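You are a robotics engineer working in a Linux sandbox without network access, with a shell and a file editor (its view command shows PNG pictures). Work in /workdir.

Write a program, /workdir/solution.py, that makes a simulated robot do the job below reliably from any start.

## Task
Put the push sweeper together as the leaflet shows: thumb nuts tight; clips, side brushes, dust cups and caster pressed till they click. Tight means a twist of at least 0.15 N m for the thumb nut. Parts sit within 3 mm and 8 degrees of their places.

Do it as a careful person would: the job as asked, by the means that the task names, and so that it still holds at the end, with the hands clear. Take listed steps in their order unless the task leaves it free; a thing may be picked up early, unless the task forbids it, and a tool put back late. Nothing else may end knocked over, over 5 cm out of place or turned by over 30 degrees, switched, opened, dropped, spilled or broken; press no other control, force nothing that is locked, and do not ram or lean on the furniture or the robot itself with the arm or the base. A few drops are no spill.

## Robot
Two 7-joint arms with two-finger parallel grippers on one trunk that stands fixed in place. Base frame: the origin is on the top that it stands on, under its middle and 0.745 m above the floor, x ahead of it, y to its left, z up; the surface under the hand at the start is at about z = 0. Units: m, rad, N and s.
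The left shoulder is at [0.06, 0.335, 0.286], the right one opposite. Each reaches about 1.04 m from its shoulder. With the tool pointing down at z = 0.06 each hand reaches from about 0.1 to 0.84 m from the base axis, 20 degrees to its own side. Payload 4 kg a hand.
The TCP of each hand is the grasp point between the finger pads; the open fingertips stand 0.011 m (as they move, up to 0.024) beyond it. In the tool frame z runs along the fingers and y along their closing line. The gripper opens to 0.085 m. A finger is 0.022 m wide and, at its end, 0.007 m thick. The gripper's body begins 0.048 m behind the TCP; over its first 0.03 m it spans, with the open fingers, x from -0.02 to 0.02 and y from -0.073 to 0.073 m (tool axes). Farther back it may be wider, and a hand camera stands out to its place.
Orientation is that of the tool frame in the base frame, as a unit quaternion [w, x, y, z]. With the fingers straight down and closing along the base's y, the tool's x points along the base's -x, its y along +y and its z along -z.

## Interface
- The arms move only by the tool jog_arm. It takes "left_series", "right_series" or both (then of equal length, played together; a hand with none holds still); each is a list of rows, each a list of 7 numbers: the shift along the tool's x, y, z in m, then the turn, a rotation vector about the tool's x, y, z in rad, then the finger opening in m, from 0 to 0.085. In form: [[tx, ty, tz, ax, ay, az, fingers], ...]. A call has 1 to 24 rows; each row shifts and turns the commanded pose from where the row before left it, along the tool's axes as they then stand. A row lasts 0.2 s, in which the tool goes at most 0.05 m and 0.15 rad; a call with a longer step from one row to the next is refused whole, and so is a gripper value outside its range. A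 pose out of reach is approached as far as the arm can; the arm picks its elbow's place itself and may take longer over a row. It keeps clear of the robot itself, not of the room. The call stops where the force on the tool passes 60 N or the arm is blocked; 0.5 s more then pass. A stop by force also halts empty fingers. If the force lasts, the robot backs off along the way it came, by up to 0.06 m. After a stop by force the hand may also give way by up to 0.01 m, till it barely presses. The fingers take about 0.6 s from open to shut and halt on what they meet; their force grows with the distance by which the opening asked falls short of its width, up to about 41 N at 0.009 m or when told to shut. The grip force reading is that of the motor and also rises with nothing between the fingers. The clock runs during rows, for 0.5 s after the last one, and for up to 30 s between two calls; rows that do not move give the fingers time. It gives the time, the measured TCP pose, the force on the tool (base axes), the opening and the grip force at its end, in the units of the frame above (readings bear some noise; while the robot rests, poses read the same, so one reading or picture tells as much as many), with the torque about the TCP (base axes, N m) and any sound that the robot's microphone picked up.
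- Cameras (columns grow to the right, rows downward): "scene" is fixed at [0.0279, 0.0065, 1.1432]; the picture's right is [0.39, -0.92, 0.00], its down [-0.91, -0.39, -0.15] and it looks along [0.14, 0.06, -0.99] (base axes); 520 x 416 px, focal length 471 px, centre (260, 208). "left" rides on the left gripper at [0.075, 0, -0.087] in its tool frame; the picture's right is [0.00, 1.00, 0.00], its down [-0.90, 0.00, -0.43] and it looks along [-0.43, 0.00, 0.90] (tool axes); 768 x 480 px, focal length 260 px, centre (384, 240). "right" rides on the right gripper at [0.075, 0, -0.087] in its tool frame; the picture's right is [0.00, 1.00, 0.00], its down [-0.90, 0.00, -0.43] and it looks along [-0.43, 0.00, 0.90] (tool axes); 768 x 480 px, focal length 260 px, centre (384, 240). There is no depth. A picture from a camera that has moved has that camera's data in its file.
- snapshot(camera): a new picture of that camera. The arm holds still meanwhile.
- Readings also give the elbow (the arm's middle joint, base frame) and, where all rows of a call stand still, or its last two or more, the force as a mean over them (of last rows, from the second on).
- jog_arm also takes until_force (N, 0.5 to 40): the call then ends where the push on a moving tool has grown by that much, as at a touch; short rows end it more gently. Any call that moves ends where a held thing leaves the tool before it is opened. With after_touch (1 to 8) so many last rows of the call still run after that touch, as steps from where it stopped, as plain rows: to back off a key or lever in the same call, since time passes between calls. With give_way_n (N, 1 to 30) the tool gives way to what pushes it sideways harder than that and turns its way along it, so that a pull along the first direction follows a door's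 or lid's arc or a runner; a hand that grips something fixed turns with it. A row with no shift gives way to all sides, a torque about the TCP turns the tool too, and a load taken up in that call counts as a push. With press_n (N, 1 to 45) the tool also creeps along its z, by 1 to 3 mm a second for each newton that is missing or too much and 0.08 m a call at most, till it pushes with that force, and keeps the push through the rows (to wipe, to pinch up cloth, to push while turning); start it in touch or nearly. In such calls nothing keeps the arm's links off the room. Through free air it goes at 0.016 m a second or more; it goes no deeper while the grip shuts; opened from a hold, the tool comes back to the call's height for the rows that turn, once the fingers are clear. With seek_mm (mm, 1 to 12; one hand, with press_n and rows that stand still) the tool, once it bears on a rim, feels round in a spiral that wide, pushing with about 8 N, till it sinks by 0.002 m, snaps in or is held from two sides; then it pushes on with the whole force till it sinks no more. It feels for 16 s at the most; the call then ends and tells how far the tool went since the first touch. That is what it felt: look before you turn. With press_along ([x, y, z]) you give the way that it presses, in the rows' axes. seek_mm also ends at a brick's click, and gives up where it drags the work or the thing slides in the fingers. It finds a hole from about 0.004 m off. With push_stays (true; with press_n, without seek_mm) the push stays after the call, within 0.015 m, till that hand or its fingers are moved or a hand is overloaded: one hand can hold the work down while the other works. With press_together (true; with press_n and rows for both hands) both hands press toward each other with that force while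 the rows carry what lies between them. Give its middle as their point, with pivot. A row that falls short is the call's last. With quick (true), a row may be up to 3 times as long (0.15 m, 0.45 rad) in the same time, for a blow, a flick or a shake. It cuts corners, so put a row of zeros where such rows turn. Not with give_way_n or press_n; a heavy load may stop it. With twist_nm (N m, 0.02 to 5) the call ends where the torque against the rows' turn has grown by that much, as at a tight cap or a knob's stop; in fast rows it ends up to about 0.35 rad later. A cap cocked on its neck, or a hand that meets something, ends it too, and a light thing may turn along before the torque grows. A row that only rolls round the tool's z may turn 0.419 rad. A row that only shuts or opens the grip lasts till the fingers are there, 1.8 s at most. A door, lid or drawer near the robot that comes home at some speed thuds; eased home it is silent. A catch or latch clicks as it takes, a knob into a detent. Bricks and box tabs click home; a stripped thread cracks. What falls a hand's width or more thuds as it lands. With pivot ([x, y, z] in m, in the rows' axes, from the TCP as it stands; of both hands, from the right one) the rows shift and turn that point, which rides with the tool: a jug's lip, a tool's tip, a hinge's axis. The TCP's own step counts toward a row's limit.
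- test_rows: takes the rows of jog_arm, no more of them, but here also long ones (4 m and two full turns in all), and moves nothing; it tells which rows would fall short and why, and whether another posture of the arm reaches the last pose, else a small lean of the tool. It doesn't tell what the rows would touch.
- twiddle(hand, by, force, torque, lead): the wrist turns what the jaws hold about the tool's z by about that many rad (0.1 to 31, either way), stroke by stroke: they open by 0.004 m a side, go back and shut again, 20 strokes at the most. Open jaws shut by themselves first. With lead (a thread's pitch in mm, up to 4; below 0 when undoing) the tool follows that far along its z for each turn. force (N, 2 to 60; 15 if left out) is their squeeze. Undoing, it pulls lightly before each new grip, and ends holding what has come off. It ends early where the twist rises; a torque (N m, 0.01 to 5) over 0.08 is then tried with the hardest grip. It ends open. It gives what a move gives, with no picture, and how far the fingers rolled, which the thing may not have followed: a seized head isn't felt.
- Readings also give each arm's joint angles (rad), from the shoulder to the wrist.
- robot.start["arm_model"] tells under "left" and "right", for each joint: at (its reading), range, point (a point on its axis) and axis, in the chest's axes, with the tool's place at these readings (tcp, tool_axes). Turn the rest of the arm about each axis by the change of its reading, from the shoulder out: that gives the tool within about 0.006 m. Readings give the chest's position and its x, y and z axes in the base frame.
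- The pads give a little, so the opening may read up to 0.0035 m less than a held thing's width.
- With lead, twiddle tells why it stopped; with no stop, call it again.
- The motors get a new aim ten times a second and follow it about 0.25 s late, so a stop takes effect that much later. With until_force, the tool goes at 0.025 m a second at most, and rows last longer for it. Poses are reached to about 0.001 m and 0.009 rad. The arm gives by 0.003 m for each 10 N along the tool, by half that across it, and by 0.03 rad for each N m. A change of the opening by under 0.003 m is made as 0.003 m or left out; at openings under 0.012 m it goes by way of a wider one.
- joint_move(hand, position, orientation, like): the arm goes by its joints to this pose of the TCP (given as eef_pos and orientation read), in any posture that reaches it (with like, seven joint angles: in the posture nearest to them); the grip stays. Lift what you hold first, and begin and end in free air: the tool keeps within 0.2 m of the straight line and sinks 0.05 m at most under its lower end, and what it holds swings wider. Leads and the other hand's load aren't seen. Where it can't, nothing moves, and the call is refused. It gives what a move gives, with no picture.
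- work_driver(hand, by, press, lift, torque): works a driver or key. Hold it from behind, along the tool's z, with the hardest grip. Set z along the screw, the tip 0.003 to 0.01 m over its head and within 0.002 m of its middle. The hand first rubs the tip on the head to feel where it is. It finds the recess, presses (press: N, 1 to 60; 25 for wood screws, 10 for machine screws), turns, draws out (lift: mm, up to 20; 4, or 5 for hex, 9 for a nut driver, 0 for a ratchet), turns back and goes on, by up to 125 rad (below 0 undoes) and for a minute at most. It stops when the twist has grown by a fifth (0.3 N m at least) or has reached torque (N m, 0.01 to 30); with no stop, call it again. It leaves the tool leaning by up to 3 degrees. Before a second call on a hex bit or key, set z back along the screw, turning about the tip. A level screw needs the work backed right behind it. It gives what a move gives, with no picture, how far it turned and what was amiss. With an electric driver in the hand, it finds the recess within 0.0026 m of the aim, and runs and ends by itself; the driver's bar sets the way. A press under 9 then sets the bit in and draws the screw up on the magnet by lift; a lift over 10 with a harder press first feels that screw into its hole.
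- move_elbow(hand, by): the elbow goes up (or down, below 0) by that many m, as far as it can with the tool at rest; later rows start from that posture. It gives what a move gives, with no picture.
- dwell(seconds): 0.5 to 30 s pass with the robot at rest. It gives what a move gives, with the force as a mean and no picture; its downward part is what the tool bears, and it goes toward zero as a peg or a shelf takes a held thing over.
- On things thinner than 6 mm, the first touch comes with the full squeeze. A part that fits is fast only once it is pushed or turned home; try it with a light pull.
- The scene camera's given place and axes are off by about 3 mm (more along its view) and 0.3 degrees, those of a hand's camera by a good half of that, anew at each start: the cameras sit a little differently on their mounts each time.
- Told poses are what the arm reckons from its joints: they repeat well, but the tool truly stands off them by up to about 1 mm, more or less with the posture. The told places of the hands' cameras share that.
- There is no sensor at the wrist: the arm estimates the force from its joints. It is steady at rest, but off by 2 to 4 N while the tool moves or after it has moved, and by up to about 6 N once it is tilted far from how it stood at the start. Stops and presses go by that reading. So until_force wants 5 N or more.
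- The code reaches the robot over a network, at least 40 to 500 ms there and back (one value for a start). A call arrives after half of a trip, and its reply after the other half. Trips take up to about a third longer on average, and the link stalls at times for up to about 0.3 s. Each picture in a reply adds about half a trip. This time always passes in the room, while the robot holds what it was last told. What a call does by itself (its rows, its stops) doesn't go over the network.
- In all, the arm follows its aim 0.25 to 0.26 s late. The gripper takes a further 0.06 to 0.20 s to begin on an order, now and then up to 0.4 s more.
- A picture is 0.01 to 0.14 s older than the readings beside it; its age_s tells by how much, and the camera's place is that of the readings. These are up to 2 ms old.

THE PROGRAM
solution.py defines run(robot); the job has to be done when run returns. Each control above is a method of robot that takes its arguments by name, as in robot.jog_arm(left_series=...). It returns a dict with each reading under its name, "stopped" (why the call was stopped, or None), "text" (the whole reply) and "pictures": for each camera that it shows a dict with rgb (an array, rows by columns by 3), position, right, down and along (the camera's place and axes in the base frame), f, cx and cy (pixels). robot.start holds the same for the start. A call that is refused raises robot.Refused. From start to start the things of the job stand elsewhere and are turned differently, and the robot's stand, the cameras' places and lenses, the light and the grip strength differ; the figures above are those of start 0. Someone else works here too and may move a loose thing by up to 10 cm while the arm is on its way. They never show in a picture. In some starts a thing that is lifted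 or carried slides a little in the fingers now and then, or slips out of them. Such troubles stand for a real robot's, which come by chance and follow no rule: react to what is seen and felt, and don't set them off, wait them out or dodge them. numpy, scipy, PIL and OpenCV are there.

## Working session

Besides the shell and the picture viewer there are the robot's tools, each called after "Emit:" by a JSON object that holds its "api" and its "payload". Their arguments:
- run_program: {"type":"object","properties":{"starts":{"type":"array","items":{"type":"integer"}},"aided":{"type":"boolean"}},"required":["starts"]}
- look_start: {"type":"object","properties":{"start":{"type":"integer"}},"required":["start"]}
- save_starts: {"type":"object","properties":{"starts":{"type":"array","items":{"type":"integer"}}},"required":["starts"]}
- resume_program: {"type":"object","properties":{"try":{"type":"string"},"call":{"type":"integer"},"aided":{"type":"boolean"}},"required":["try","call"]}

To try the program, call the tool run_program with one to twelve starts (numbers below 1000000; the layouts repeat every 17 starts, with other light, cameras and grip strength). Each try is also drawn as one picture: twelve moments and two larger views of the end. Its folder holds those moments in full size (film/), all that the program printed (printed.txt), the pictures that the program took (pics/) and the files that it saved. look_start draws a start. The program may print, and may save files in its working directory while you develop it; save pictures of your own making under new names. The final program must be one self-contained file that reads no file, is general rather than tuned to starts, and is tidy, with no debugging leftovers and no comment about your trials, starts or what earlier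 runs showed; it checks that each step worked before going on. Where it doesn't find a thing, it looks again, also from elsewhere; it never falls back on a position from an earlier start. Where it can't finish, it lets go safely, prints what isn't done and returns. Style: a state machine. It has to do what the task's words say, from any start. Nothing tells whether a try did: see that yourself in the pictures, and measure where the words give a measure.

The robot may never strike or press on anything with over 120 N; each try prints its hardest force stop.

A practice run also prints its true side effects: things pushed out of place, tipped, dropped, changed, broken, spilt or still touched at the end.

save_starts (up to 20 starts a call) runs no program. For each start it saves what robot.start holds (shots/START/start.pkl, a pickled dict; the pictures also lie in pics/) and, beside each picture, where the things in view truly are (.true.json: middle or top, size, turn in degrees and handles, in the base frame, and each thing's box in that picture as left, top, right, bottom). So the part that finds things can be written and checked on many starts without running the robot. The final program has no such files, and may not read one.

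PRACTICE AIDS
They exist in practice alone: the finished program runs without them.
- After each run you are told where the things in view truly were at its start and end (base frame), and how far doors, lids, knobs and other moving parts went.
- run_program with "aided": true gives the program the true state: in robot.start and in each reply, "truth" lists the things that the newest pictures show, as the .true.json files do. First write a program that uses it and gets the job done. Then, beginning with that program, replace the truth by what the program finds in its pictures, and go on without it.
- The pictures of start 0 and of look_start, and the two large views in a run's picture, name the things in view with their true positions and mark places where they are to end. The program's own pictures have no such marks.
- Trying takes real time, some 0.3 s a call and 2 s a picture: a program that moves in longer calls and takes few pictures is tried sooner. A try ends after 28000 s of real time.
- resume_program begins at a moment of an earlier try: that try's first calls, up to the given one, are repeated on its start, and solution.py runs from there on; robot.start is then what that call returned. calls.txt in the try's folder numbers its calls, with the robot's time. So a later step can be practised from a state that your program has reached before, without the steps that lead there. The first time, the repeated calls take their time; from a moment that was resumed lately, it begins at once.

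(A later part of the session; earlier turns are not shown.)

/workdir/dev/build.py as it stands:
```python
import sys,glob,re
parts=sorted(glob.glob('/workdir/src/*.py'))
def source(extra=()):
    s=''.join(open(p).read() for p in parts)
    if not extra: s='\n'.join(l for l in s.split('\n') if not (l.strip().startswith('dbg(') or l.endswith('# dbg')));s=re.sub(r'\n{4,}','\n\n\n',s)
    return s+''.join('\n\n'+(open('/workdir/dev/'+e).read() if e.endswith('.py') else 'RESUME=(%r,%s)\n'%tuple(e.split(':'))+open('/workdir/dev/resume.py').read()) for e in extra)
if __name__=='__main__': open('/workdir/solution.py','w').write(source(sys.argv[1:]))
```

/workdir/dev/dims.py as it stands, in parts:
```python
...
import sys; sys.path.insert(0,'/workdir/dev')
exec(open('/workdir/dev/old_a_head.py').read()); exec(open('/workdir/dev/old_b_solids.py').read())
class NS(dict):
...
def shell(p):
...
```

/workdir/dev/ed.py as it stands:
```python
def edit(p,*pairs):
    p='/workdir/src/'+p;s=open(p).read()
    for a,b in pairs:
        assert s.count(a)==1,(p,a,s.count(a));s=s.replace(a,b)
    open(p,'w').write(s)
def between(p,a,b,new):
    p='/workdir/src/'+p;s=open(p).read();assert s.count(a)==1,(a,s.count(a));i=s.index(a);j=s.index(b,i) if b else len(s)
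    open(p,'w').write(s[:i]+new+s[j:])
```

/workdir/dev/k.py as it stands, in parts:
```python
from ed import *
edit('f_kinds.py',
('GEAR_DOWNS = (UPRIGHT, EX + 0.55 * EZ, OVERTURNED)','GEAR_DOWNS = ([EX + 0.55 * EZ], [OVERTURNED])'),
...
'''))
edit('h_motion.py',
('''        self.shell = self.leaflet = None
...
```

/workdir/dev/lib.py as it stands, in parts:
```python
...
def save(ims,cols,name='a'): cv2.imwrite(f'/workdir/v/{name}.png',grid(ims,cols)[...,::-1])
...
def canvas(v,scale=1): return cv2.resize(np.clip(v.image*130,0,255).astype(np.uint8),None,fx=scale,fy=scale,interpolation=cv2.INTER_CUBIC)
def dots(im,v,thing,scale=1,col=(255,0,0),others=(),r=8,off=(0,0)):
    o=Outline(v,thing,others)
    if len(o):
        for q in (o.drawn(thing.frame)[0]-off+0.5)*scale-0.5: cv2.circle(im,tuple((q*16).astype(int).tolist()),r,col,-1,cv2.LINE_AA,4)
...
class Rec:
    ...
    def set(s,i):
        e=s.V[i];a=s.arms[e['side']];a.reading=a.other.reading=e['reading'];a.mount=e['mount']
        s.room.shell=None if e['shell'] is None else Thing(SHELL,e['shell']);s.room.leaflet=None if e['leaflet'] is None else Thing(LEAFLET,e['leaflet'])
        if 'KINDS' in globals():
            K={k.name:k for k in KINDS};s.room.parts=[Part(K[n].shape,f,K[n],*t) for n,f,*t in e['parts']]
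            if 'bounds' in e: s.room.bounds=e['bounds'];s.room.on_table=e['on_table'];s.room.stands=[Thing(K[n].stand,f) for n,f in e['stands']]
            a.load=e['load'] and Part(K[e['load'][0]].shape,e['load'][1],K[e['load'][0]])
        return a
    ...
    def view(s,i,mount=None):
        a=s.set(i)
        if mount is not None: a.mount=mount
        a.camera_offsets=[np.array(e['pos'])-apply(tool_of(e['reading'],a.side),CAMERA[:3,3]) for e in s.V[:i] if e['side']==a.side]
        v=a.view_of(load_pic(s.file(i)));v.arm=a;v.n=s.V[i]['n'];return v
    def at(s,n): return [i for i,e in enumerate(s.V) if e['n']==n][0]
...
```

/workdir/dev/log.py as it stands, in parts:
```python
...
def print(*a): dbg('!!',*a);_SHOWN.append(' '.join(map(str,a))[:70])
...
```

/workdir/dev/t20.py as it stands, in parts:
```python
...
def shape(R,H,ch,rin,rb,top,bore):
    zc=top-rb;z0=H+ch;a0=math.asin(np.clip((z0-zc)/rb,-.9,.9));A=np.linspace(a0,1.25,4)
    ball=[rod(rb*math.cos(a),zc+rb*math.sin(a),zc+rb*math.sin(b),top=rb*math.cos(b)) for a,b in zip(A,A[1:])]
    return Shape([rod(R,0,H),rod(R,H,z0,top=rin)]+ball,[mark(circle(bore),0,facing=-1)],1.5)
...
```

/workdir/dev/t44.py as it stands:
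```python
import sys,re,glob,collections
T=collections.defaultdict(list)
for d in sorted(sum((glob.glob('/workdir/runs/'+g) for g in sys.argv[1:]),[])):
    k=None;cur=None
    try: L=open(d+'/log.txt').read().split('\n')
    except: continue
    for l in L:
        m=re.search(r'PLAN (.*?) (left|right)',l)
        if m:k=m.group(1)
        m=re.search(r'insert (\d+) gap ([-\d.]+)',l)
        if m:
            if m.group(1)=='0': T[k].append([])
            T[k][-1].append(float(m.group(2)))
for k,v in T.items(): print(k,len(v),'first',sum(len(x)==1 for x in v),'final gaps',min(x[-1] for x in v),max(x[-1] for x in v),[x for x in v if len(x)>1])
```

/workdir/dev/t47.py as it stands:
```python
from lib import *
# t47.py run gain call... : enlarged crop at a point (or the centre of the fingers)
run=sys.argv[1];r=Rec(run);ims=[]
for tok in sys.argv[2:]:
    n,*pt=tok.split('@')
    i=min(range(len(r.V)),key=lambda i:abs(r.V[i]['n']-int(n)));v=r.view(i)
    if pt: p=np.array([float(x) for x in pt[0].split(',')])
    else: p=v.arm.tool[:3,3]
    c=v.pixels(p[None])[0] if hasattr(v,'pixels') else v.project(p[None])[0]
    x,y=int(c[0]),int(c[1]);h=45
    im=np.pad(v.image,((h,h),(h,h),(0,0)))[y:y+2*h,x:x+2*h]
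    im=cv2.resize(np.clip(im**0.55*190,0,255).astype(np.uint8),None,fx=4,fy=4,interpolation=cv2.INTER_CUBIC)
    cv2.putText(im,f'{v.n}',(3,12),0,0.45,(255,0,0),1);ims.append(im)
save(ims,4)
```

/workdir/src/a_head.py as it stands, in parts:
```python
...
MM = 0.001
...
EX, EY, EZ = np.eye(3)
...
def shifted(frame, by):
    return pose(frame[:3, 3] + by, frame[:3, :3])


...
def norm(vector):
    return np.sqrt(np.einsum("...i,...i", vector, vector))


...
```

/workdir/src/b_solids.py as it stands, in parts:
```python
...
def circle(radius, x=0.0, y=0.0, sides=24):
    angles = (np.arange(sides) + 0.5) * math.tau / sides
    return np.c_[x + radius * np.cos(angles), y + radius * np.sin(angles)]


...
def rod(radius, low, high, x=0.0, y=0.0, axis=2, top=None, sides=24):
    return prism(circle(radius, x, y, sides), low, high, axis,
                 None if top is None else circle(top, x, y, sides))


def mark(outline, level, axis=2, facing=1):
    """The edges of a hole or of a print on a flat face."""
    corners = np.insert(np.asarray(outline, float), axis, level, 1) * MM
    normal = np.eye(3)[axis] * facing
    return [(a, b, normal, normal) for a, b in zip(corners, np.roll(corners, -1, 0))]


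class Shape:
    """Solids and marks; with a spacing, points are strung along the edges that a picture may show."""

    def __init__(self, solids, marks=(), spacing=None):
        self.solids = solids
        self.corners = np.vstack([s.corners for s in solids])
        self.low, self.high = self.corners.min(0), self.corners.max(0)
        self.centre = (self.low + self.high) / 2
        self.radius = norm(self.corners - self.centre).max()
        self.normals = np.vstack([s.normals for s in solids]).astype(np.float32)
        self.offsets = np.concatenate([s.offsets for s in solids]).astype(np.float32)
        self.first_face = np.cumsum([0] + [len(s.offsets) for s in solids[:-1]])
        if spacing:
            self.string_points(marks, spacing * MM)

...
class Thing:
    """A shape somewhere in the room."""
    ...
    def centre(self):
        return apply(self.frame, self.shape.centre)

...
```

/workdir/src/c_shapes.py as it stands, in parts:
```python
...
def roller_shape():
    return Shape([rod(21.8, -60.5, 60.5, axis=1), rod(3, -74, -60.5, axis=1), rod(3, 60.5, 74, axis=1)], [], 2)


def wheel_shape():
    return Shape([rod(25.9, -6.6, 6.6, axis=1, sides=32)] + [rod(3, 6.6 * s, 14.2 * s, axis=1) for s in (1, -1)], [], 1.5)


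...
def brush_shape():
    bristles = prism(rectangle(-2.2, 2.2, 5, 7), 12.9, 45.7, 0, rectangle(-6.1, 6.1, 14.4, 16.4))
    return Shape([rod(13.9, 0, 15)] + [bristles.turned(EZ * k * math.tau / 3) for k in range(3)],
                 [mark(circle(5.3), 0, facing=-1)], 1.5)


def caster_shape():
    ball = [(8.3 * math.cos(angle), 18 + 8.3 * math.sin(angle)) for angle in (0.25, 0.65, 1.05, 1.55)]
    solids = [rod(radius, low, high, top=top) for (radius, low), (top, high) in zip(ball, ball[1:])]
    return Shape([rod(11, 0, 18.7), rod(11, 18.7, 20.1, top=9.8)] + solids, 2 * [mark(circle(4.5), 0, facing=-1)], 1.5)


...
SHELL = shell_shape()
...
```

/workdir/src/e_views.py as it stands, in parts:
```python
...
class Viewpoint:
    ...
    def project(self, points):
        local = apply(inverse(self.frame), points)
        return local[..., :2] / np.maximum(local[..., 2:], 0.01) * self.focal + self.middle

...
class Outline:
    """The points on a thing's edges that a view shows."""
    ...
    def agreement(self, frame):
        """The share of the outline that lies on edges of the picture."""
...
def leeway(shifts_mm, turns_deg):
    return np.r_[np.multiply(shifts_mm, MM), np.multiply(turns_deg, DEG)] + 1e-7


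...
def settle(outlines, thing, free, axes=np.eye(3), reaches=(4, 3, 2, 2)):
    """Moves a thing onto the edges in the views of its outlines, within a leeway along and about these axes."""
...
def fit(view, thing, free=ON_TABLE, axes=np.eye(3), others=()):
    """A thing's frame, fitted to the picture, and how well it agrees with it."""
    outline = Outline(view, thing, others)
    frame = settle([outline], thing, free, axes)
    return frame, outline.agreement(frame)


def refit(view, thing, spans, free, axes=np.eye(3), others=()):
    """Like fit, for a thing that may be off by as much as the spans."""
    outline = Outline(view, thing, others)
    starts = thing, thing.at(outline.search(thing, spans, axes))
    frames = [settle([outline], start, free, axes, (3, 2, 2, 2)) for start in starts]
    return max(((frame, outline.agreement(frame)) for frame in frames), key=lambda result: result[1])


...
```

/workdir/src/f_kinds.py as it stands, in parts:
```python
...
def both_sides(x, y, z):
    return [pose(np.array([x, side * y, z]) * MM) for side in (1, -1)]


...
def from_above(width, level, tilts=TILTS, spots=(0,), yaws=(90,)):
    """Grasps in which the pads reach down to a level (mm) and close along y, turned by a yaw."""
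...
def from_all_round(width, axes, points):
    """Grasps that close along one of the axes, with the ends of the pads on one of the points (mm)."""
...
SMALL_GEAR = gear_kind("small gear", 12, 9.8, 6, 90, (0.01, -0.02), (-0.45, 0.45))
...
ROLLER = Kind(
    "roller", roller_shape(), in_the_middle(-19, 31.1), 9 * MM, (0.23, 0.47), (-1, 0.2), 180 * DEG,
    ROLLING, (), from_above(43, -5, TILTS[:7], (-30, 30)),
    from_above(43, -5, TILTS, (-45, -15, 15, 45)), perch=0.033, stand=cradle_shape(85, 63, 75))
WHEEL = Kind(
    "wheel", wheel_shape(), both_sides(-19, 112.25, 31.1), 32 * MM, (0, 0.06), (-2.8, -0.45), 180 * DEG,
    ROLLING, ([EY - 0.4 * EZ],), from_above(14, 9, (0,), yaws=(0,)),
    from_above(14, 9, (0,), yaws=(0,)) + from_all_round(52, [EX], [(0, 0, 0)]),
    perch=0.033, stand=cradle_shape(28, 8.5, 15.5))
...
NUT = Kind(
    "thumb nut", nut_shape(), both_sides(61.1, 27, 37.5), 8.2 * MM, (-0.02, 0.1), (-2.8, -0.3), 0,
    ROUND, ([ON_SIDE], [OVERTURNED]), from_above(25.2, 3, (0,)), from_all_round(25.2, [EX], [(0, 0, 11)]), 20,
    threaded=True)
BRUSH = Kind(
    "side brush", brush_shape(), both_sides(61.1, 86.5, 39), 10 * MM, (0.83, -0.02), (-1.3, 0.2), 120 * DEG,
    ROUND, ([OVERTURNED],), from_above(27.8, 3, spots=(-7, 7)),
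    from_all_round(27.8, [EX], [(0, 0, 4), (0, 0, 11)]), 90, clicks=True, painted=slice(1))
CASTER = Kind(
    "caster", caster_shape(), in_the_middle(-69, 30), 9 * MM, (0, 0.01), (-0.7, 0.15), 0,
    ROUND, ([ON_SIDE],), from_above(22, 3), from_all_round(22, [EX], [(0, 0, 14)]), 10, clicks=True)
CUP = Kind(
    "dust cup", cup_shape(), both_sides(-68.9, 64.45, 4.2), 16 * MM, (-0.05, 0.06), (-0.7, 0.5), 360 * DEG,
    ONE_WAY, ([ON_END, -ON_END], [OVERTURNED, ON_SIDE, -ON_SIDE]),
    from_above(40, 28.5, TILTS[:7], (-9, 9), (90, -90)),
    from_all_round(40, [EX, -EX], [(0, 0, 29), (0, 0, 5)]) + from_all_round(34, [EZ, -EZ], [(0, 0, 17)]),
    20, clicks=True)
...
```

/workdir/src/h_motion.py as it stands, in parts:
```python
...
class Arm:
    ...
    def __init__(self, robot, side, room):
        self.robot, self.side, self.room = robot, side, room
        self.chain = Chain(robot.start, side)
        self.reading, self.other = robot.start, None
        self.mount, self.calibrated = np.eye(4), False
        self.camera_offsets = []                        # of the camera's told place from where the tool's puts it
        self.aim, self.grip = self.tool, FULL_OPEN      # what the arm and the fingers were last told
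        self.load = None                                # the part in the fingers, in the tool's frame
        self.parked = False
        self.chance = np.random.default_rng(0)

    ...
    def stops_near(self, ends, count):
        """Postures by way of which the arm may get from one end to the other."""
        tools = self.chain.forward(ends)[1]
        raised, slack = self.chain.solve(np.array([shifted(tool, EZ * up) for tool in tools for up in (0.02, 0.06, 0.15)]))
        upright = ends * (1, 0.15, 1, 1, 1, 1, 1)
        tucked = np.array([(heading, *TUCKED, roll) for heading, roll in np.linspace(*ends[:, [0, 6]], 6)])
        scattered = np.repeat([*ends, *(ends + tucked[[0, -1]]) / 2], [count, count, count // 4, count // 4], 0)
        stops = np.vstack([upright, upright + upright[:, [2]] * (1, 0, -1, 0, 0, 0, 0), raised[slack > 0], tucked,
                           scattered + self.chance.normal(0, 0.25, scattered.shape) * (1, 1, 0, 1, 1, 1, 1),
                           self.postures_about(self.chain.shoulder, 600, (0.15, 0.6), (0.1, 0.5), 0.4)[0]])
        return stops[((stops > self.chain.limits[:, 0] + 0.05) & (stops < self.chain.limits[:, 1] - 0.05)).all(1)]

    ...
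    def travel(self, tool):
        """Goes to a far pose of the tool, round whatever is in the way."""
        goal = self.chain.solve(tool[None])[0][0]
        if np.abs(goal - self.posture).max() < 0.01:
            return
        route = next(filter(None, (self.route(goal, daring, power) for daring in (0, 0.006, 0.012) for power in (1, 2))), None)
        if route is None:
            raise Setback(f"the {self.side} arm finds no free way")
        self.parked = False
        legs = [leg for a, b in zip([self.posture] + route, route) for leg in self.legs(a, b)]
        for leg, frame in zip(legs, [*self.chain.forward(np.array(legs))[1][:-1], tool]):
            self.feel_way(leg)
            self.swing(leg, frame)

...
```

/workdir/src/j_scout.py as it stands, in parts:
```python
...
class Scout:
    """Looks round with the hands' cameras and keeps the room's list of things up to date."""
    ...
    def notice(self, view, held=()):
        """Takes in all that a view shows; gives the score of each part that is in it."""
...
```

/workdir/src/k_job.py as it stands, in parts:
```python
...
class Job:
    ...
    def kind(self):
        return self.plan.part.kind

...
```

```bash
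cd /workdir; sed -n '195,228p' runs/023_start47/log.txt | cut -c1-170; sed -n '84,104p' runs/023_start52/log.txt | cut -c1-170
```

```text
[294] ALIGN 579.6
[297]   load 0.6 0.55 [0.2 0.2 0.1] 0.7 42.3 
[297]   settled 0.7 [-0.2 -0.1  1.3] [0.1 0.5 0.3]
[297]   seat [-0.26  0.57  1.78] [-0.2 -0.4 -0.3]
[299]   load 0.67 0.67 [-0.1 -0.   0.2] 0.2 42.3 
[299]   settled 0.67 [-0.1 -0.   0.2] [ 0.4  0.1 -0. ]
[299]   seat [0.16 0.53 0.13] [ 0.3 -0.2 -0.1]
[299] INSERT 586.5
[303]   insert 0 gap 1.8 [-0.1  0.6] [-0.7 -2.9  2. ]
[303] RELEASE 590.5
[306] CHECK 594.6
[307]   placed roller 1 [0.72 0.72] [-0.05  0.67  1.91] [ 0.3 -0.4 -0. ]
[307] RECORD 594.6
[307] CHOOSE 594.6
[307] SEARCH 594.6
[313]   located wheel 0.43 [ 0.445 -0.28   0.033] up [-0.001 -0.008  1.   ] 
[313] CHOOSE 615.0
[313] SEARCH 615.0
[313] !! SEARCH: there is no room to take a look
[313] RECOVER 615.0
[313] CHOOSE 615.0
[313] SEARCH 615.0
[319]   located wheel 0.46 [ 0.441 -0.229  0.033] up [0.    0.023 1.   ] 
[319] CHOOSE 632.4
[319] PLAN wheel right 0.58 [-0.019 -0.112  0.031] [ 0.445 -0.28   0.033] w 14.0 lean 0 0
[319] APPROACH 632.4
[321]   notice ['side br0.73', 'thumb n0.73', 'wheel0.59', 'wheel0.48', 'caster0.45^']
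[321]   seen 0.59 True [0. 0. 0.] [0. 0. 0.]
[321] GRASP 635.4
[323]   close 0.61 [-0.   -0.89  0.03] [ 0.   0.  -1.8]
[332]   width 14.0 missed [ 0.42  0.46 -0.94] [-0.1 -0.  -0. ] [-1.  -1.2  0.7]
[333] ALIGN 650.0
[335]   load 0.58 0.61 [0.  0.1 0.7] 4.2 14.0 
[335]   seat [ 2.97 -0.11 -0.68] [-0.2 -0.   0.2]
[136]   placed small gear 1 [0.79 0.8 ] [ 0.01 -0.17  0.44] [-0.1  0.4 -0.8]
[136] RECORD 393.2
[136] CHOOSE 393.2
[136] PLAN middle gear right 0.57 [0.028 0.076 0.011] [ 0.562 -0.575  0.01 ] w 14.0 lean 0 0
[136] APPROACH 393.2
[139]   notice ['middle 0.75', 'thumb n0.64', 'wheel0.53']
[139]   seen 0.75 True [0.16 0.28 0.  ] [-0. -0.  1.]
[139] GRASP 402.8
[141]   close 0.77 [-0.12  0.21  0.03] [ 0.   0.  -0.1]
[150]   width 0.0 missed [ 0.26 -0.44 -1.02] [0.  0.2 0. ] [-1.2  0.3  1.8]
[150] !! GRASP: the fingers don't find the middle gear as it was seen
[150] RECOVER 418.6
[154]   missed middle gear [ 0.562 -0.576  0.01 ] 0.3
[154]   notice ['middle 0.81', 'wheel0.51', 'wheel0.43']
[154] CHOOSE 424.3
[154] PLAN middle gear left 0.68 [0.028 0.076 0.011] [0.304 0.394 0.01 ] w 14.0 lean 10 10
[154] APPROACH 424.3
[157]   notice ['clip0.85', 'middle 0.76']
[157]   seen 0.76 True [-0.58  0.03  0.  ] [0.  0.  0.6]
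[157] GRASP 437.7
[159]   close 0.75 [0.17 0.13 0.03] [-0.   0.  -0.2]
```

```bash
cd /workdir; python dev/t44.py '023_*' | cut -c1-220 | head -40
```

```text
small gear 20 first 20 final gaps 0.1 1.3 []
middle gear 20 first 19 final gaps -0.2 1.2 [[14.9, 14.3, 0.3]]
large gear 20 first 20 final gaps -0.1 1.4 []
comb 10 first 9 final gaps -0.1 1.2 [[15.3, 15.0, 14.6, 15.1, 0.3]]
roller 10 first 9 final gaps 0.7 3.1 [[2.7, 2.7, 8.9, 3.1]]
wheel 21 first 19 final gaps -0.4 2.5 [[2.6, 2.5], [5.2, 5.7, 7.5, 6.2, -0.1]]
clip 20 first 20 final gaps 0.7 1.4 []
cover 10 first 10 final gaps 0.3 1.6 []
thumb nut 20 first 20 final gaps 4.6 6.3 []
side brush 24 first 20 final gaps -0.1 1.5 [[7.7, 1.5], [6.2, 6.8, 7.4, -0.1], [6.9, 6.2, 5.8, 6.4, 0.4], [5.7, 6.3, 0.4]]
caster 10 first 7 final gaps 1.0 2.7 [[8.3, 1.6], [8.9, 8.1, 1.3], [7.6, 7.5, 8.2, 8.5, 9.2, 1.7]]
dust cup 21 first 13 final gaps 0.8 3.4 [[4.5, 1.5], [10.0, 1.4], [5.1, 1.7], [4.3, 1.1], [5.5, 2.5], [9.4, 10.0, 1.5], [4.0, 1.5], [5.7, 5.8, 5.7, 3.4]]
```

```bash
cd /workdir; grep -h 'placed ' runs/023_*/log.txt | sed 's/^\[[0-9]*\] *placed //' | python3 -c "
import sys,re,collections,numpy as np
D=collections.defaultdict(list)
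for l in sys.stdin:
    m=re.match(r'(\D+) (\d) \[([^]]*)\] \[([^]]*)\] \[([^]]*)\]',l)
    if m and m[2]=='1': D[m[1]].append([max(map(float,m[3].split()))]+list(map(float,(m[4]+' '+m[5]).split())))
np.set_printoptions(precision=2,suppress=True,linewidth=200)
for k,v in D.items():
    v=np.array(v);print(k.ljust(12),len(v),np.median(v,0),np.percentile(v[:,3],[0,10,90,100]))
"; cd dev; python t47.py 023_start47 307@0.231,0.142,0.031 307@0.228,0.09,0.031  307@0.235,0.19,0.031 299
```

```text
small gear   20 [ 0.77  0.   -0.07  0.54  0.    0.15 -0.2 ] [-0.25  0.24  0.92  1.12]
middle gear  20 [ 0.82  0.   -0.05  0.45  0.05  0.3   0.15] [-0.07  0.08  0.74  1.32]
large gear   20 [ 0.7  -0.03  0.01  0.46 -0.3   0.45  0.2 ] [-0.19 -0.05  0.72  1.06]
comb         10 [ 0.77  0.22  0.01 -0.22 -0.05 -0.25  0.15] [-0.91 -0.78  0.1   0.13]
roller       10 [ 0.72 -0.15  0.11  1.3   0.05  0.   -0.05] [-0.39  0.11  1.5   1.91]
wheel        21 [ 0.63 -0.04  0.03  0.45 -0.1   0.   -0.1 ] [-0.56 -0.21  3.16  8.55]
clip         20 [ 0.88 -0.01 -0.02 -0.57  0.25  0.05 -0.15] [-1.31 -1.03  1.67  1.98]
cover        10 [ 0.94 -0.11  0.1   0.26  0.    0.2   0.  ] [0.05 0.09 0.89 0.93]
thumb nut    286 [ 0.8  -0.05  0.04  0.55 -0.1   0.1   0.  ] [-1.4  -0.3   5.31  5.88]
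side brush   24 [ 0.75  0.09 -0.07 -0.54  0.3   0.45 -0.05] [-1.81 -1.02  0.57  1.46]
caster       10 [ 0.53  0.09  0.17  0.1   0.35 -0.4   0.1 ] [-0.88 -0.74  0.93  1.03]
dust cup     21 [ 0.91 -0.1   0.18 -0.34  0.1   0.    0.2 ] [-0.78 -0.61 -0.04  3.93]
```

View /workdir/v/a.png

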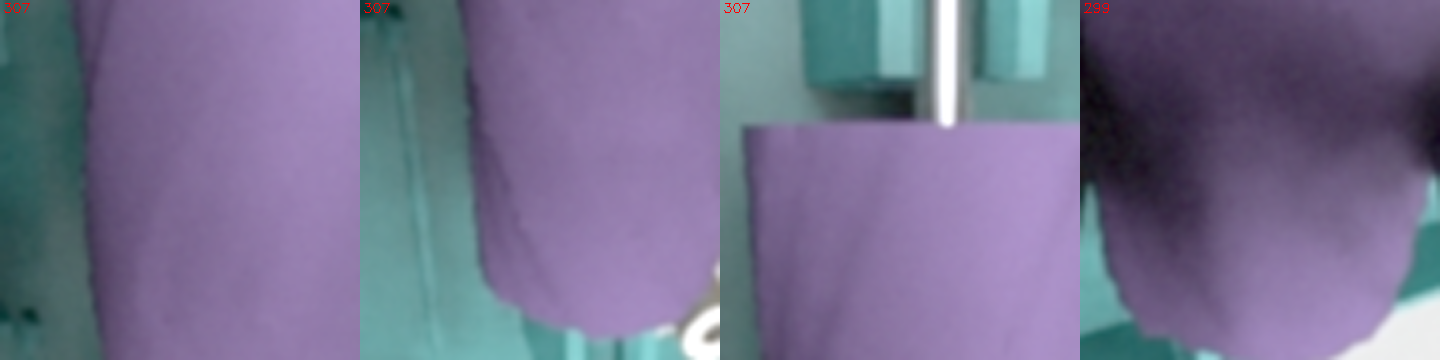

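```bash
cd /workdir/dev; cat > t57.py <<'EOF'
from lib import *
import os
def placed_views(kind,runs='02[13]_*'):
  f=f'/tmp/pv_{kind.name}.pkl'
  if not os.path.exists(f):
    C=[]
    for d in sorted(glob.glob('/workdir/runs/'+runs)):
      r=Rec(d.split('/')[-1]);L=open(d+'/log.txt').read().split('\n');place=None
      for l in L:
        m=re.match(r'\[(\d+)\] PLAN %s \w+ \S+ \[([^\]]*)\]'%kind.name,l)
        if m: place=kind.places[0] if float(m[2].split()[1])>=0 else kind.places[-1]
        m=re.match(r'\[(\d+)\] +placed %s (\d)'%kind.name,l)
        if m:
            i=r.at(int(m[1]))
            for j in range(i-int(m[2])+1,i+1):
                r.set(min(j+1,len(r.V)-1));shell=r.room.shell
                v=r.view(j);v.arm=None;v.tint=v.bright=None
                C.append((v,shell.frame@place,[shell]))
    pickle.dump(C,open(f,'wb'))
  return pickle.load(open(f,'rb'))
def score(C,sh,free=leeway((.5,.5,3),(2,2,5))):
    A=[];Z=[]
    for v,f,o in C:
        t=Thing(sh,f);ol=Outline(v,t,o[-1:]);g=settle([ol],t,free,reaches=(3,2,2));A.append(ol.agreement(g));Z.append((g[2,3]-f[2,3])/MM)
    return float(round(np.mean(A),3)),float(round(np.mean(Z),2)),float(round(np.std(Z),2))
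def climb(C,model,p,steps,n=3):
  F=leeway((.5,.5,.2),(1,1,2));best=score(C,model(*p),F)[0];print(p,best,score(C,model(*p)))
  for it in range(n):
    for k,d in enumerate(steps):
      for s in(1,-1):
        q=list(p);q[k]=round(q[k]+s*d,2);sc=score(C,model(*q),F)[0]
        if sc>best: best,p=sc,q;break
    print(p,best,score(C,model(*p)))
  return p
if __name__=='__main__':
  C=placed_views(ROLLER);print(len(C))
  climb(C,lambda R,L,a,b:Shape([rod(R,-L,L,axis=1),rod(a,-b,-L,axis=1),rod(a,L,b,axis=1)],[],2),[21.8,60.5,3,74],(0.15,0.3,0.2,0.3),4)
  C=placed_views(CASTER);print(len(C));ims=[]
  for v,f,o in C[:12]:
    p=Thing(CASTER.shape,f);c=v.project(p.centre[None])[0].astype(int);h=100
    for d in (0,1):
      im=canvas(v,4)
      if d: dots(im,v,p,4,others=o)
      ims.append(np.pad(im,((h,h),(h,h),(0,0)))[c[1]*4:c[1]*4+2*h,c[0]*4:c[0]*4+2*h])
  save(ims,6)
EOF
python t57.py
```

```text
15
[21.8, 60.5, 3, 74] 0.658 (0.702, 1.09, 0.43)
[21.95, 60.8, 3, 74.3] 0.716 (0.724, 0.72, 0.39)
[22.1, 60.8, 2.8, 74.6] 0.733 (0.733, 0.3, 0.4)
[22.1, 60.5, 2.8, 74.6] 0.734 (0.737, 0.41, 0.35)
[22.1, 60.5, 2.8, 74.6] 0.734 (0.737, 0.41, 0.35)
14
```

View /workdir/v/a.png

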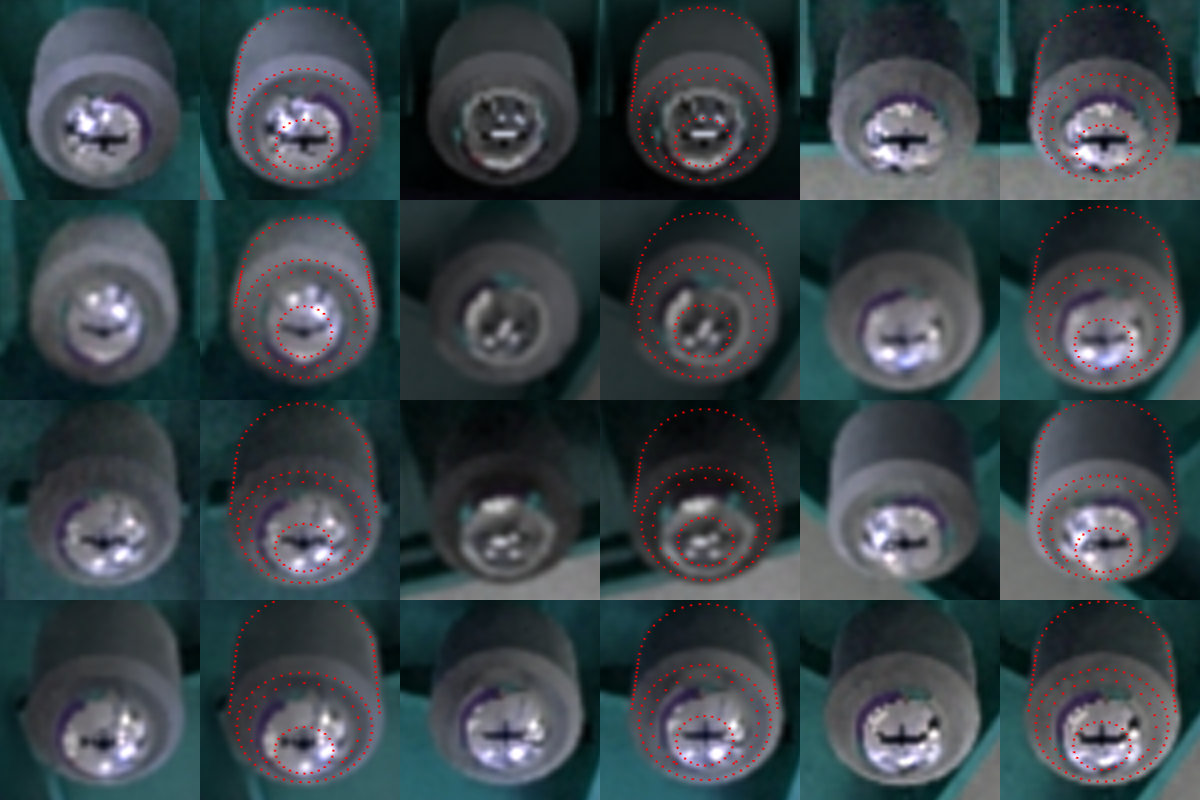

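```bash
cd /workdir/dev; cat > t59.py <<'EOF'
from t57 import *
def close_views(kind,runs='023_*'):
  f=f'/tmp/cv_{kind.name}.pkl'
  if not os.path.exists(f):
    C=[]
    for d in sorted(glob.glob('/workdir/runs/'+runs)):
      r=Rec(d.split('/')[-1]);L=open(d+'/log.txt').read().split('\n');on=None
      for l in L:
        m=re.match(r'\[(\d+)\] PLAN (.*?) (left|right) \S+ (staged|\[[^\]]*\]) \[([^\]]*)\]',l)
        if m: on=m[2]==kind.name and np.array(m[5].split(),float)
        m=re.match(r'\[(\d+)\] +close ',l)
        if m and on is not False:
            v=r.view(r.at(int(m[1])));v.arm=None
            p=min((p for p in r.room.loose if p.kind is kind),key=lambda p:norm(p.centre-on))
            C.append((v,fit(v,p)[0],[r.room.shell]))
    pickle.dump(C,open(f,'wb'))
  return pickle.load(open(f,'rb'))
def sheet(C,shape,n=12,s=4):
  ims=[]
  for v,f,o in C[:n]:
    p=Thing(shape,f);p=p.at(fit(v,p)[0]);c=v.project(p.centre[None])[0].astype(int);h=100
    for d in (0,1):
      im=canvas(v,s)
      if d: dots(im,v,p,s,others=o)
      ims.append(np.pad(im,((h,h),(h,h),(0,0)))[c[1]*s:c[1]*s+2*h,c[0]*s:c[0]*s+2*h])
  save(ims,6)
if __name__=='__main__':
  C=close_views(CASTER);print(len(C),[round(f[2,2],1) for v,f,o in C]);sheet([c for c in C if c[1][2,2]<0.5],CASTER.shape)
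EOF
python t59.py; grep -h -A9 'PLAN caster' ../runs/023_*/log.txt | grep -E 'width|PLAN' | sed 's/^\[[0-9]*\] *//' | awk '/PLAN/{printf "\n%s ", $5} /width/{printf "%s", $2}' | tr '\n' ';'
```

```text
25 [np.float64(-0.0), np.float64(1.0), np.float64(0.0), np.float64(1.0), np.float64(-0.0), np.float64(1.0), np.float64(-0.0), np.float64(1.0), np.float64(0.0), np.float64(1.0), np.float64(0.0), np.float64(-0.0), np.float64(1.0), np.float64(0.0), np.float64(-0.0), np.float64(1.0), np.float64(0.0), np.float64(1.0), np.float64(-0.0), np.float64(-0.0), np.float64(1.0), np.float64(0.0), np.float64(-0.0), np.float64(-0.0), np.float64(1.0)]
;staged 22.8;[-0.069 22.5;staged 23.2;[-0.069 22.8;staged 23.1;[-0.069 22.8;staged 23.2;[-0.069 22.8;staged 22.7;[-0.069 22.7;staged 23.2;staged 22.8;[-0.069 22.8;staged 22.3;staged 22.3;[-0.069 22.9;staged 22.9;[-0.069 22.9;staged 23.2;staged 22.8;[-0.069 22.8;staged 23.1;staged 22.9;staged 22.9;[-0.069 22.5
```

View /workdir/v/a.png

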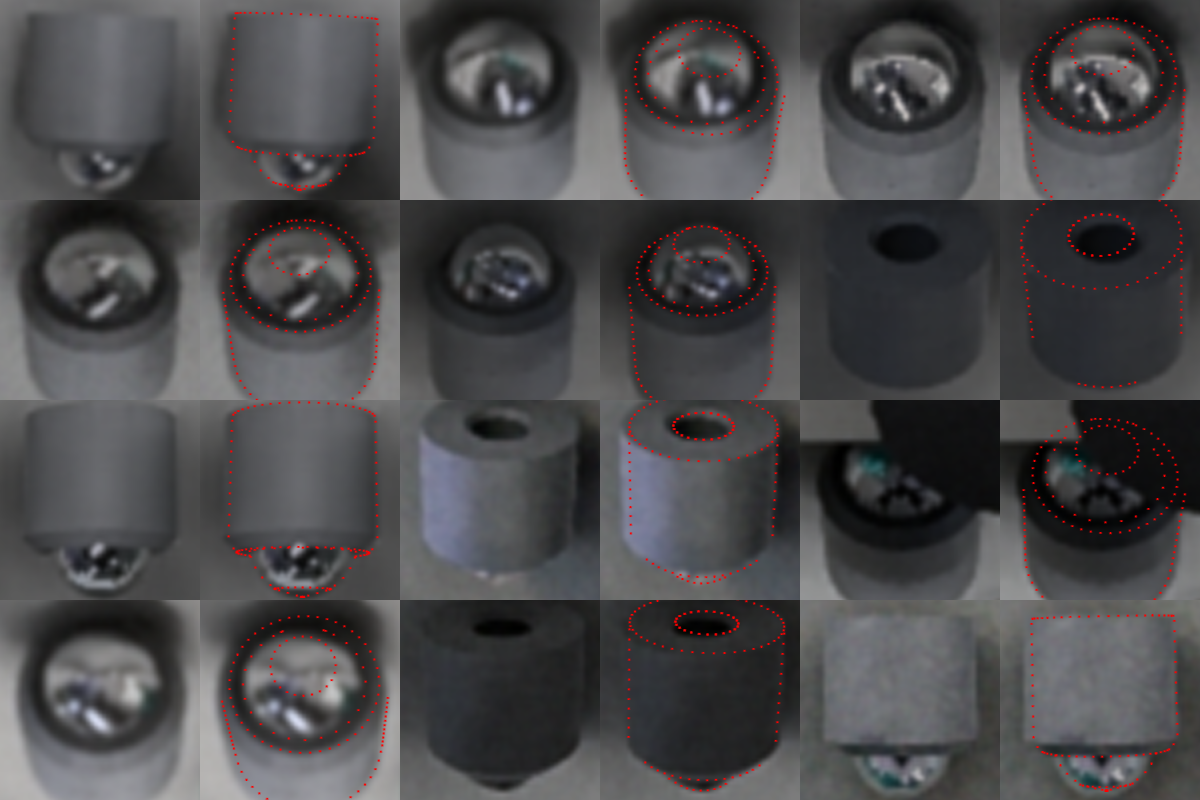

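```bash
cd /workdir/dev; cat > t60.py <<'EOF'
from t59 import *
P=placed_views(CASTER);C=close_views(CASTER)
def model(R,h1,r2,h2,rb,zb,bore,m=1):
    a0=math.asin((h2-zb)/rb);ball=[(rb*math.cos(a),zb+rb*math.sin(a)) for a in np.linspace(a0,1.5,5)]
    S=[rod(r,lo,hi,top=t) for (r,lo),(t,hi) in zip(ball,ball[1:])]
    return Shape([rod(R,0,h1),rod(R,h1,h2,top=r2)]+S,2*[mark(circle(bore),0,facing=-1)],1.5)
def sc(sh,R=11):
    A=[];B=[]
    for v,f,o in P:
        t=Thing(sh,f);ol=Outline(v,t,o);A.append(ol.agreement(settle([ol],t,leeway((.5,.5,.3),(1,1,1)),reaches=(3,2,2))))
    for v,f,o in C:
        t=Thing(sh,shifted(f,EZ*(R-11)*MM*(f[2,2]<.5)));B.append(refit(v,t,leeway((1,1,0),(0,0,3)),leeway((5,5,.3),(.3,.3,10)))[1])
    return round(float(np.mean(A)+np.mean(B))/2,3),round(float(np.mean(A)),3),round(float(np.mean(B)),3)
print(sc(CASTER.shape))
p=[11.4,18,9.8,20.1,7.8,18.5,4.5];best=sc(model(*p),p[0]);print(best)
for it in range(5):
  for k,d in enumerate((.15,.5,.3,.3,.25,.3,.2)):
    for s in(1,-1):
      q=list(p);q[k]=round(q[k]+s*d,2);x=sc(model(*q),q[0])
      if x>best: best,p=x,q;break
  print(p,best)
sheet(C[::3]+P[::3],model(*p))
EOF
python t60.py
```

```text
(0.514, 0.489, 0.539)
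(0.612, 0.586, 0.639)
[11.55, 18.5, 9.5, 20.4, 7.55, 18.5, 4.7] (0.679, 0.686, 0.672)
[11.55, 18.5, 9.5, 20.4, 7.3, 18.8, 4.9] (0.683, 0.692, 0.674)
[11.55, 18.5, 9.5, 20.4, 7.3, 19.1, 5.1] (0.685, 0.692, 0.677)
[11.55, 18.5, 9.5, 20.4, 7.05, 19.4, 5.3] (0.686, 0.697, 0.676)
[11.55, 18.5, 9.5, 20.4, 7.05, 19.7, 5.3] (0.688, 0.699, 0.677)
```

View /workdir/v/a.png

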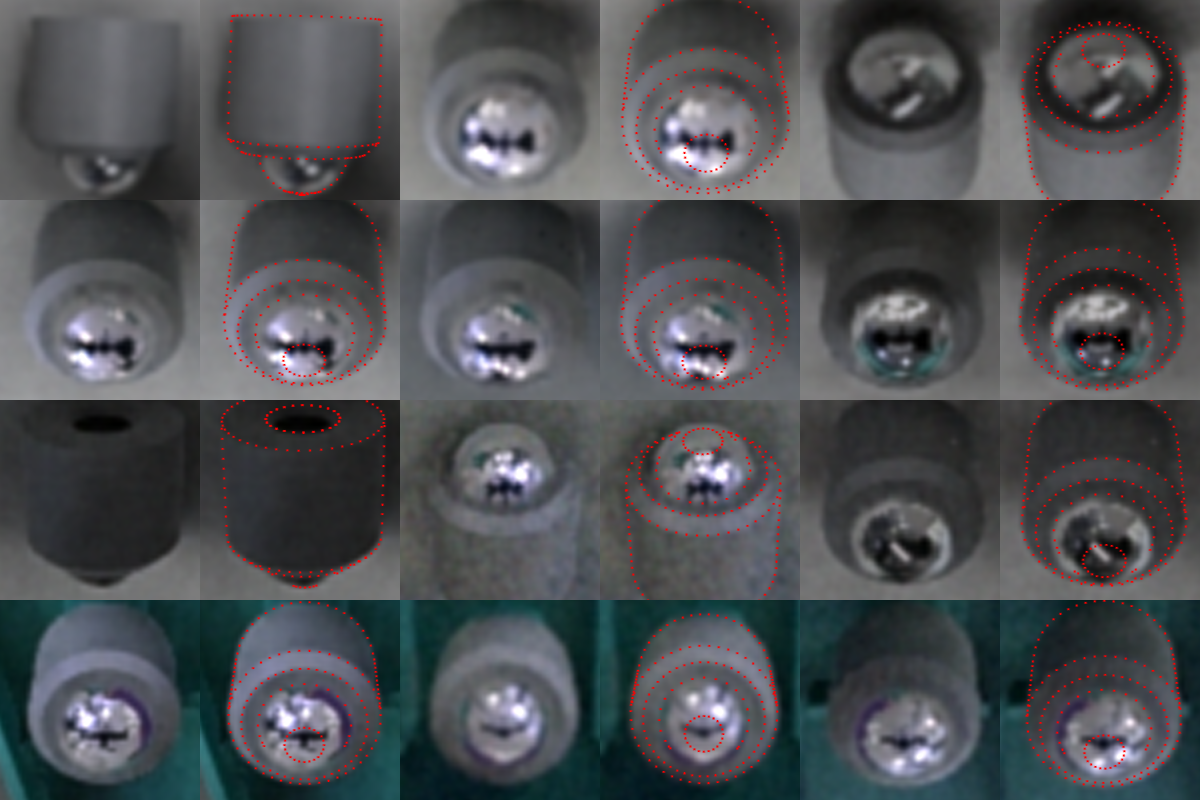

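```bash
cd /workdir; for k in 'dust cup' caster 'side brush'; do echo $k; cat runs/02[13]_*/log.txt | awk -v k="PLAN $k" '/PLAN/{on=index($0,k); if(on){match($0,/\[[-0-9. ]*\] \[/); p=$0; sub(/.*(left|right) [0-9.]* /,"",p); sub(/\].*lean/," lean",p); s=($0~/ left /)?"L":"R"; out=s " " p}} on&&/ insert /{g=$0; sub(/.*gap /,"",g); sub(/\] .*/,"]",g); out=out " | " g; n++} on&&/RELEASE/{if(n>1)print out; n=0}' | cut -c1-210; done
```

```text
dust cup
L [-0.069 -0.064  0.004 lean 0 0 | 9.8 [-0.2 -0.2] | 1.3 [-0.5 -0.3]
R [-0.069  0.064  0.004 lean 10 10 | 5.8 [ 0.3 -0.5] | 1.9 [-0.1  0.3]
L [-0.069 -0.064  0.004 lean 0 0 | 4.5 [0.2 0.1] | 1.5 [0.3 0.1]
R [-0.069 -0.064  0.004 lean 0 0 | 10.0 [-0.  -0.8] | 1.4 [ 0.3 -0.5]
L [-0.069  0.064  0.004 lean 20 20 | 5.1 [0.4 1.2] | 1.7 [-0.1 -0. ]
L [-0.069 -0.064  0.004 lean 30 30 | 4.3 [-0.1  0.4] | 1.1 [-0.1 -0.7]
L [-0.069 -0.064  0.004 lean 0 0 | 5.5 [0.4 0.3] | 2.5 [ 0.3 -0.2]
L [-0.069  0.064  0.004 lean 0 0 | 9.4 [ 0.3 -0.4] | 10.0 [-0.2 -0.1] | 1.5 [-0.3  0.6]
L [-0.069 -0.064  0.004 lean 20 20 | 4.0 [ 0.5 -0. ] | 1.5 [ 0.2 -0.7]
R [-0.069 -0.064  0.004 lean 20 20 | 5.7 [0.  0.4] | 5.8 [ 0.2 -0.8] | 5.7 [-0.2 -1.3] | 3.4 [-0.1  0.1]
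caster
L [-0.069  0.     0.03  lean 0 0 | 8.4 [0.4 0.1] | 8.2 [0.5 0.1] | 9.1 [-0.1 -1. ] | 1.4 [0.4 0.6]
L [-0.069  0.     0.03  lean 9 10 | 8.3 [-0.3 -0.3] | 1.6 [ 0.1 -0.4]
L [-0.069  0.     0.03  lean 0 0 | 8.9 [ 0.1 -0.3] | 8.1 [-0.4  0. ] | 1.3 [-0.2  0.7]
L [-0.069  0.     0.03  lean 1 0 | 7.6 [0.1 0.4] | 7.5 [-0.1 -0.1] | 8.2 [-0.9 -0.1] | 8.5 [ 0.4 -0.1] | 9.2 [-0.8 -0.7] | 1.7 [-0.2  0.1]
side brush
L [0.061 0.087 0.039 lean 0 0 | 6.7 [ 0.4 -0.2] | 0.8 [-0.   0.5]
R [ 0.061 -0.087  0.039 lean 20 20 | 7.7 [ 0.1 -0.7] | 1.5 [-0.1 -0.2]
R [0.061 0.087 0.039 lean 0 0 | 6.2 [ 0.1 -0. ] | 6.8 [-0.2  0.1] | 7.4 [0.8 0.9] | -0.1 [-0.8 -0.5]
R [ 0.061 -0.087  0.039 lean 0 0 | 6.9 [-0.2  0.5] | 6.2 [ 0.2 -0.3] | 5.8 [-1.   0.4] | 6.4 [ 1.  -0.3] | 0.4 [ 0.3 -0.9]
R [0.061 0.087 0.039 lean 0 0 | 5.7 [-0.4 -0.1] | 6.3 [-0.  -0.5] | 0.4 [-0.3  0.8]
```

```bash
cd /workdir/dev; python - <<'EOF'
from ed import *
edit('c_shapes.py',
("""    return Shape([rod(21.8, -60.5, 60.5, axis=1), rod(3, -74, -60.5, axis=1), rod(3, 60.5, 74, axis=1)], [], 2)""",
"""    return Shape([rod(22.1, -60.6, 60.6, axis=1)] + [rod(2.9, 60.6 * s, 74.5 * s, axis=1) for s in (1, -1)], [], 2)"""),
("""    return Shape([rod(25.9, -6.6, 6.6, axis=1, sides=32)] + [rod(3, 6.6 * s, 14.2 * s, axis=1) for s in (1, -1)], [], 1.5)""",
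"""    solids = [rod(26, -4.8, 4.8, axis=1, sides=32)]
    for s in (1, -1):
        solids += [rod(26, 4.8 * s, 7.05 * s, axis=1, top=24, sides=32), rod(2.7, 7.05 * s, 14.2 * s, axis=1)]
    return Shape(solids, [], 1.5)"""),
("""                 [mark(circle(5.3), 0, facing=-1)], 1.5)""","""                 [mark(circle(5.3), 0, facing=-1)], 1.5, centre=(0, 0, 8))"""),
("""    ball = [(8.3 * math.cos(angle), 18 + 8.3 * math.sin(angle)) for angle in (0.25, 0.65, 1.05, 1.55)]""",
"""    ball = [(7.3 * math.cos(angle), 18.9 + 7.3 * math.sin(angle)) for angle in (0.207, 0.57, 0.94, 1.3)]"""),
("[rod(11, 0, 18.7), rod(11, 18.7, 20.1, top=9.8)]","[rod(11.55, 0, 18.5), rod(11.55, 18.5, 20.4, top=9.5)]"))
edit('b_solids.py',("marks=(), spacing=None):","marks=(), spacing=None, centre=None):"),
("        self.centre = (self.low + self.high) / 2\n","        self.centre = (self.low + self.high) / 2 if centre is None else np.multiply(centre, MM)\n"))
edit('f_kinds.py',("from_above(22, 3), from_all_round(22, [EX]","from_above(23, 3), from_all_round(23, [EX]"),("both_sides(-68.9, 64.45, 4.2)","both_sides(-69.1, 64.45, 4.2)"))
edit('h_motion.py',("        self.parked = False\n        self.chance","        self.parked, self.trail = False, []             # the postures by which it last travelled\n        self.chance"),
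("raised[slack > 0], tucked,","raised[slack > 0], tucked, *self.trail,"),
("""        self.parked = False
        legs =""","""        self.parked, self.trail = False, [self.posture] + route
        legs ="""),("zip([self.posture] + route, route)","zip(self.trail, route)"))
EOF
python - <<'EOF'
from t59 import *
for k in (WHEEL,ROLLER,CASTER): print(k.name,score(placed_views(k),k.shape),k.shape.radius,[r[2].round(3) for r in k.rests])
print(BRUSH.shape.radius,[r[2].round(3) for r in BRUSH.rests])
sheet(close_views(CASTER)[::3]+close_views(WHEEL)[:0],CASTER.shape)
EOF
cat t6.py | head -30
```

```text
wheel (0.744, -0.22, 0.56) 0.02643936459145719 [array([0.   , 0.   , 1.   , 0.026]), array([ 0.   , -0.948,  0.319,  0.014])]
roller (0.735, 0.38, 0.36) 0.07455642158794908 [array([0.   , 0.   , 1.   , 0.022])]
caster (0.697, 0.18, 0.25) 0.017365058641691484 [array([0., 0., 1., 0.]), array([-1.   ,  0.   ,  0.   ,  0.011])]
0.04686427210573104 [array([ 0.,  0.,  1., -0.]), array([-0.   ,  0.   , -1.   ,  0.016])]
from lib import *
import lib;lib.dbg=lambda *a:None
# offline survey + plan of a whole job
r=Rec(sys.argv[1]);first=min(i for i,e in enumerate(r.V) if any(p[2] for p in e['parts']) or e['load'])
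mounts={e['side']:e['mount'] for e in r.V[:first]};shell=r.V[first]['shell']
vs=[r.view(i,mounts[r.V[i]['side']]) for i in range(2,min(first,16))]
room=r.room;arms=list(r.arms.values());room.shell=Thing(SHELL,shell);room.parts=[];room.stands=[]
for a in arms: a.load=None
sc=Scout(room,arms);pl=Planner(room,arms);t=time.time()
for v in vs: sc.notice(v)
print(round(time.time()-t),[(p.kind.name[:7],round(p.evidence,2)) for p in sorted(room.parts,key=lambda p:KINDS.index(p.kind))])
for kind in KINDS:
    places=list(kind.places);staged=False;n=0
    while places and n<6:
        n+=1;parts=sorted((p for p in room.loose if p.kind is kind),key=lambda p:-p.trust-p.evidence)[:len(places)]
        t=time.time();plan=parts and pl.best(parts,places,not staged)
        if not plan: print(kind.name,'NONE',len(parts));break
        T=plan.part.frame@plan.grasp;T2=(room.shell.frame if plan.place is not None else np.eye(4))@plan.goal@plan.grasp
        if plan.cost>2 or time.time()-t>3: print(kind.name,plan.arm.side,round(plan.cost,2),plan.part.centre[:2],'up',plan.part.frame[2,:3],'lean',round(math.acos(-T[2,2]*.9999)/DEG),round(math.acos(-T2[2,2]*.9999)/DEG),('STAGE',plan.goal[:2,3],plan.goal[2,:3]) if plan.place is None else '',round(time.time()-t,1))
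        room.parts.remove(plan.part);room.stands+=[plan.part.stand]*bool(plan.part.stand);p=plan.part.at(plan.goal);p.fitted=plan.place is not None
        if not p.fitted:
            up=p.frame[2,2]>math.cos((kind.rights_itself+1)*DEG)
            if up: p.frame=flat_pose(*p.frame[:2,3],yaw_of(p.frame))@kind.rests[0]
        room.parts.append(p)
        places=[q for q in places if q is not plan.place];staged=plan.place is None
```

```bash
cd /workdir/dev; cat > t61.py <<'EOF'
from lib import *
import lib;lib.dbg=lambda *a:None
for run in sys.argv[1:]:
  r=Rec(run);first=min(i for i,e in enumerate(r.V) if any(p[2] for p in e['parts']) or e['load'])
  mounts={e['side']:e['mount'] for e in r.V[:first]};shell=r.V[first]['shell']
  vs=[r.view(i,mounts[r.V[i]['side']]) for i in range(2,min(first,16))]
  room=r.room;arms=list(r.arms.values());room.shell=Thing(SHELL,shell);room.parts=[];room.stands=[]
  for a in arms: a.load=None
  sc=Scout(room,arms)
  for v in vs: sc.notice(v)
  print(run,' '.join(k.name[:5]+':'+','.join(f'{p.evidence:.1f}'[1:] if p.evidence<.95 else '1' for p in sorted(room.parts,key=lambda p:-p.evidence) if p.kind is k and p.evidence>0.1) for k in (SMALL_GEAR,ROLLER,WHEEL,NUT,BRUSH,CASTER,CUP)),flush=True)
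EOF
(python t61.py 023_start4[6] 023_start47 023_start48 023_start49 023_start50 > /tmp/a.txt &  python t61.py 023_start52 023_start55 023_start58 023_start62 023_start74 > /tmp/b.txt; wait; cat /tmp/a.txt /tmp/b.txt)
```

```text
023_start4[6] small:1,.6 rolle:.7 wheel:.9,.9 thumb:1,.1 side :1,.5 caste:.3 dust :1,.3,.2
023_start47 small:.9,.5 rolle:1 wheel:.5,.3,.2 thumb:.9,.4 side :1,.6 caste:.3,.1 dust :1,.7
023_start48 small:.7,.7 rolle:1 wheel:.6,.6 thumb:1,.5 side :1,.5 caste:1 dust :.5,.3
023_start49 small:1,.9,.2 rolle:.7 wheel:.3,.3 thumb:1,.7 side :1,.9 caste:.3,.1 dust :.5,.3
023_start50 small:.3,.3 rolle:.3 wheel:.4,.3 thumb:1,.5,.2 side :1,1 caste:1 dust :1,1,.2
023_start52 small:.8,.7,.2 rolle:1 wheel:.8,.6 thumb:1,1,.1 side :1,1 caste:.6 dust :1,1,.2
023_start55 small:1,.8 rolle:1 wheel:.9,.8 thumb:1,1 side :1,1 caste:.5 dust :1,.3,.3
023_start58 small:1,1 rolle:1 wheel:.7,.5 thumb:1,1 side :1,1 caste:.3 dust :1,.2,.2
023_start62 small:.5,.4 rolle:.4 wheel:.2 thumb:1,1,.1 side :1,.5 caste:.5,.1 dust :1,1
023_start74 small:1,.4 rolle:1 wheel:.7,.3 thumb:1,.5 side :1,1 caste:.9 dust :1,1,.2
```

```bash
cd /workdir; python dev/build.py log.py; cp -r src src_v2
```

```text
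(no output)
```

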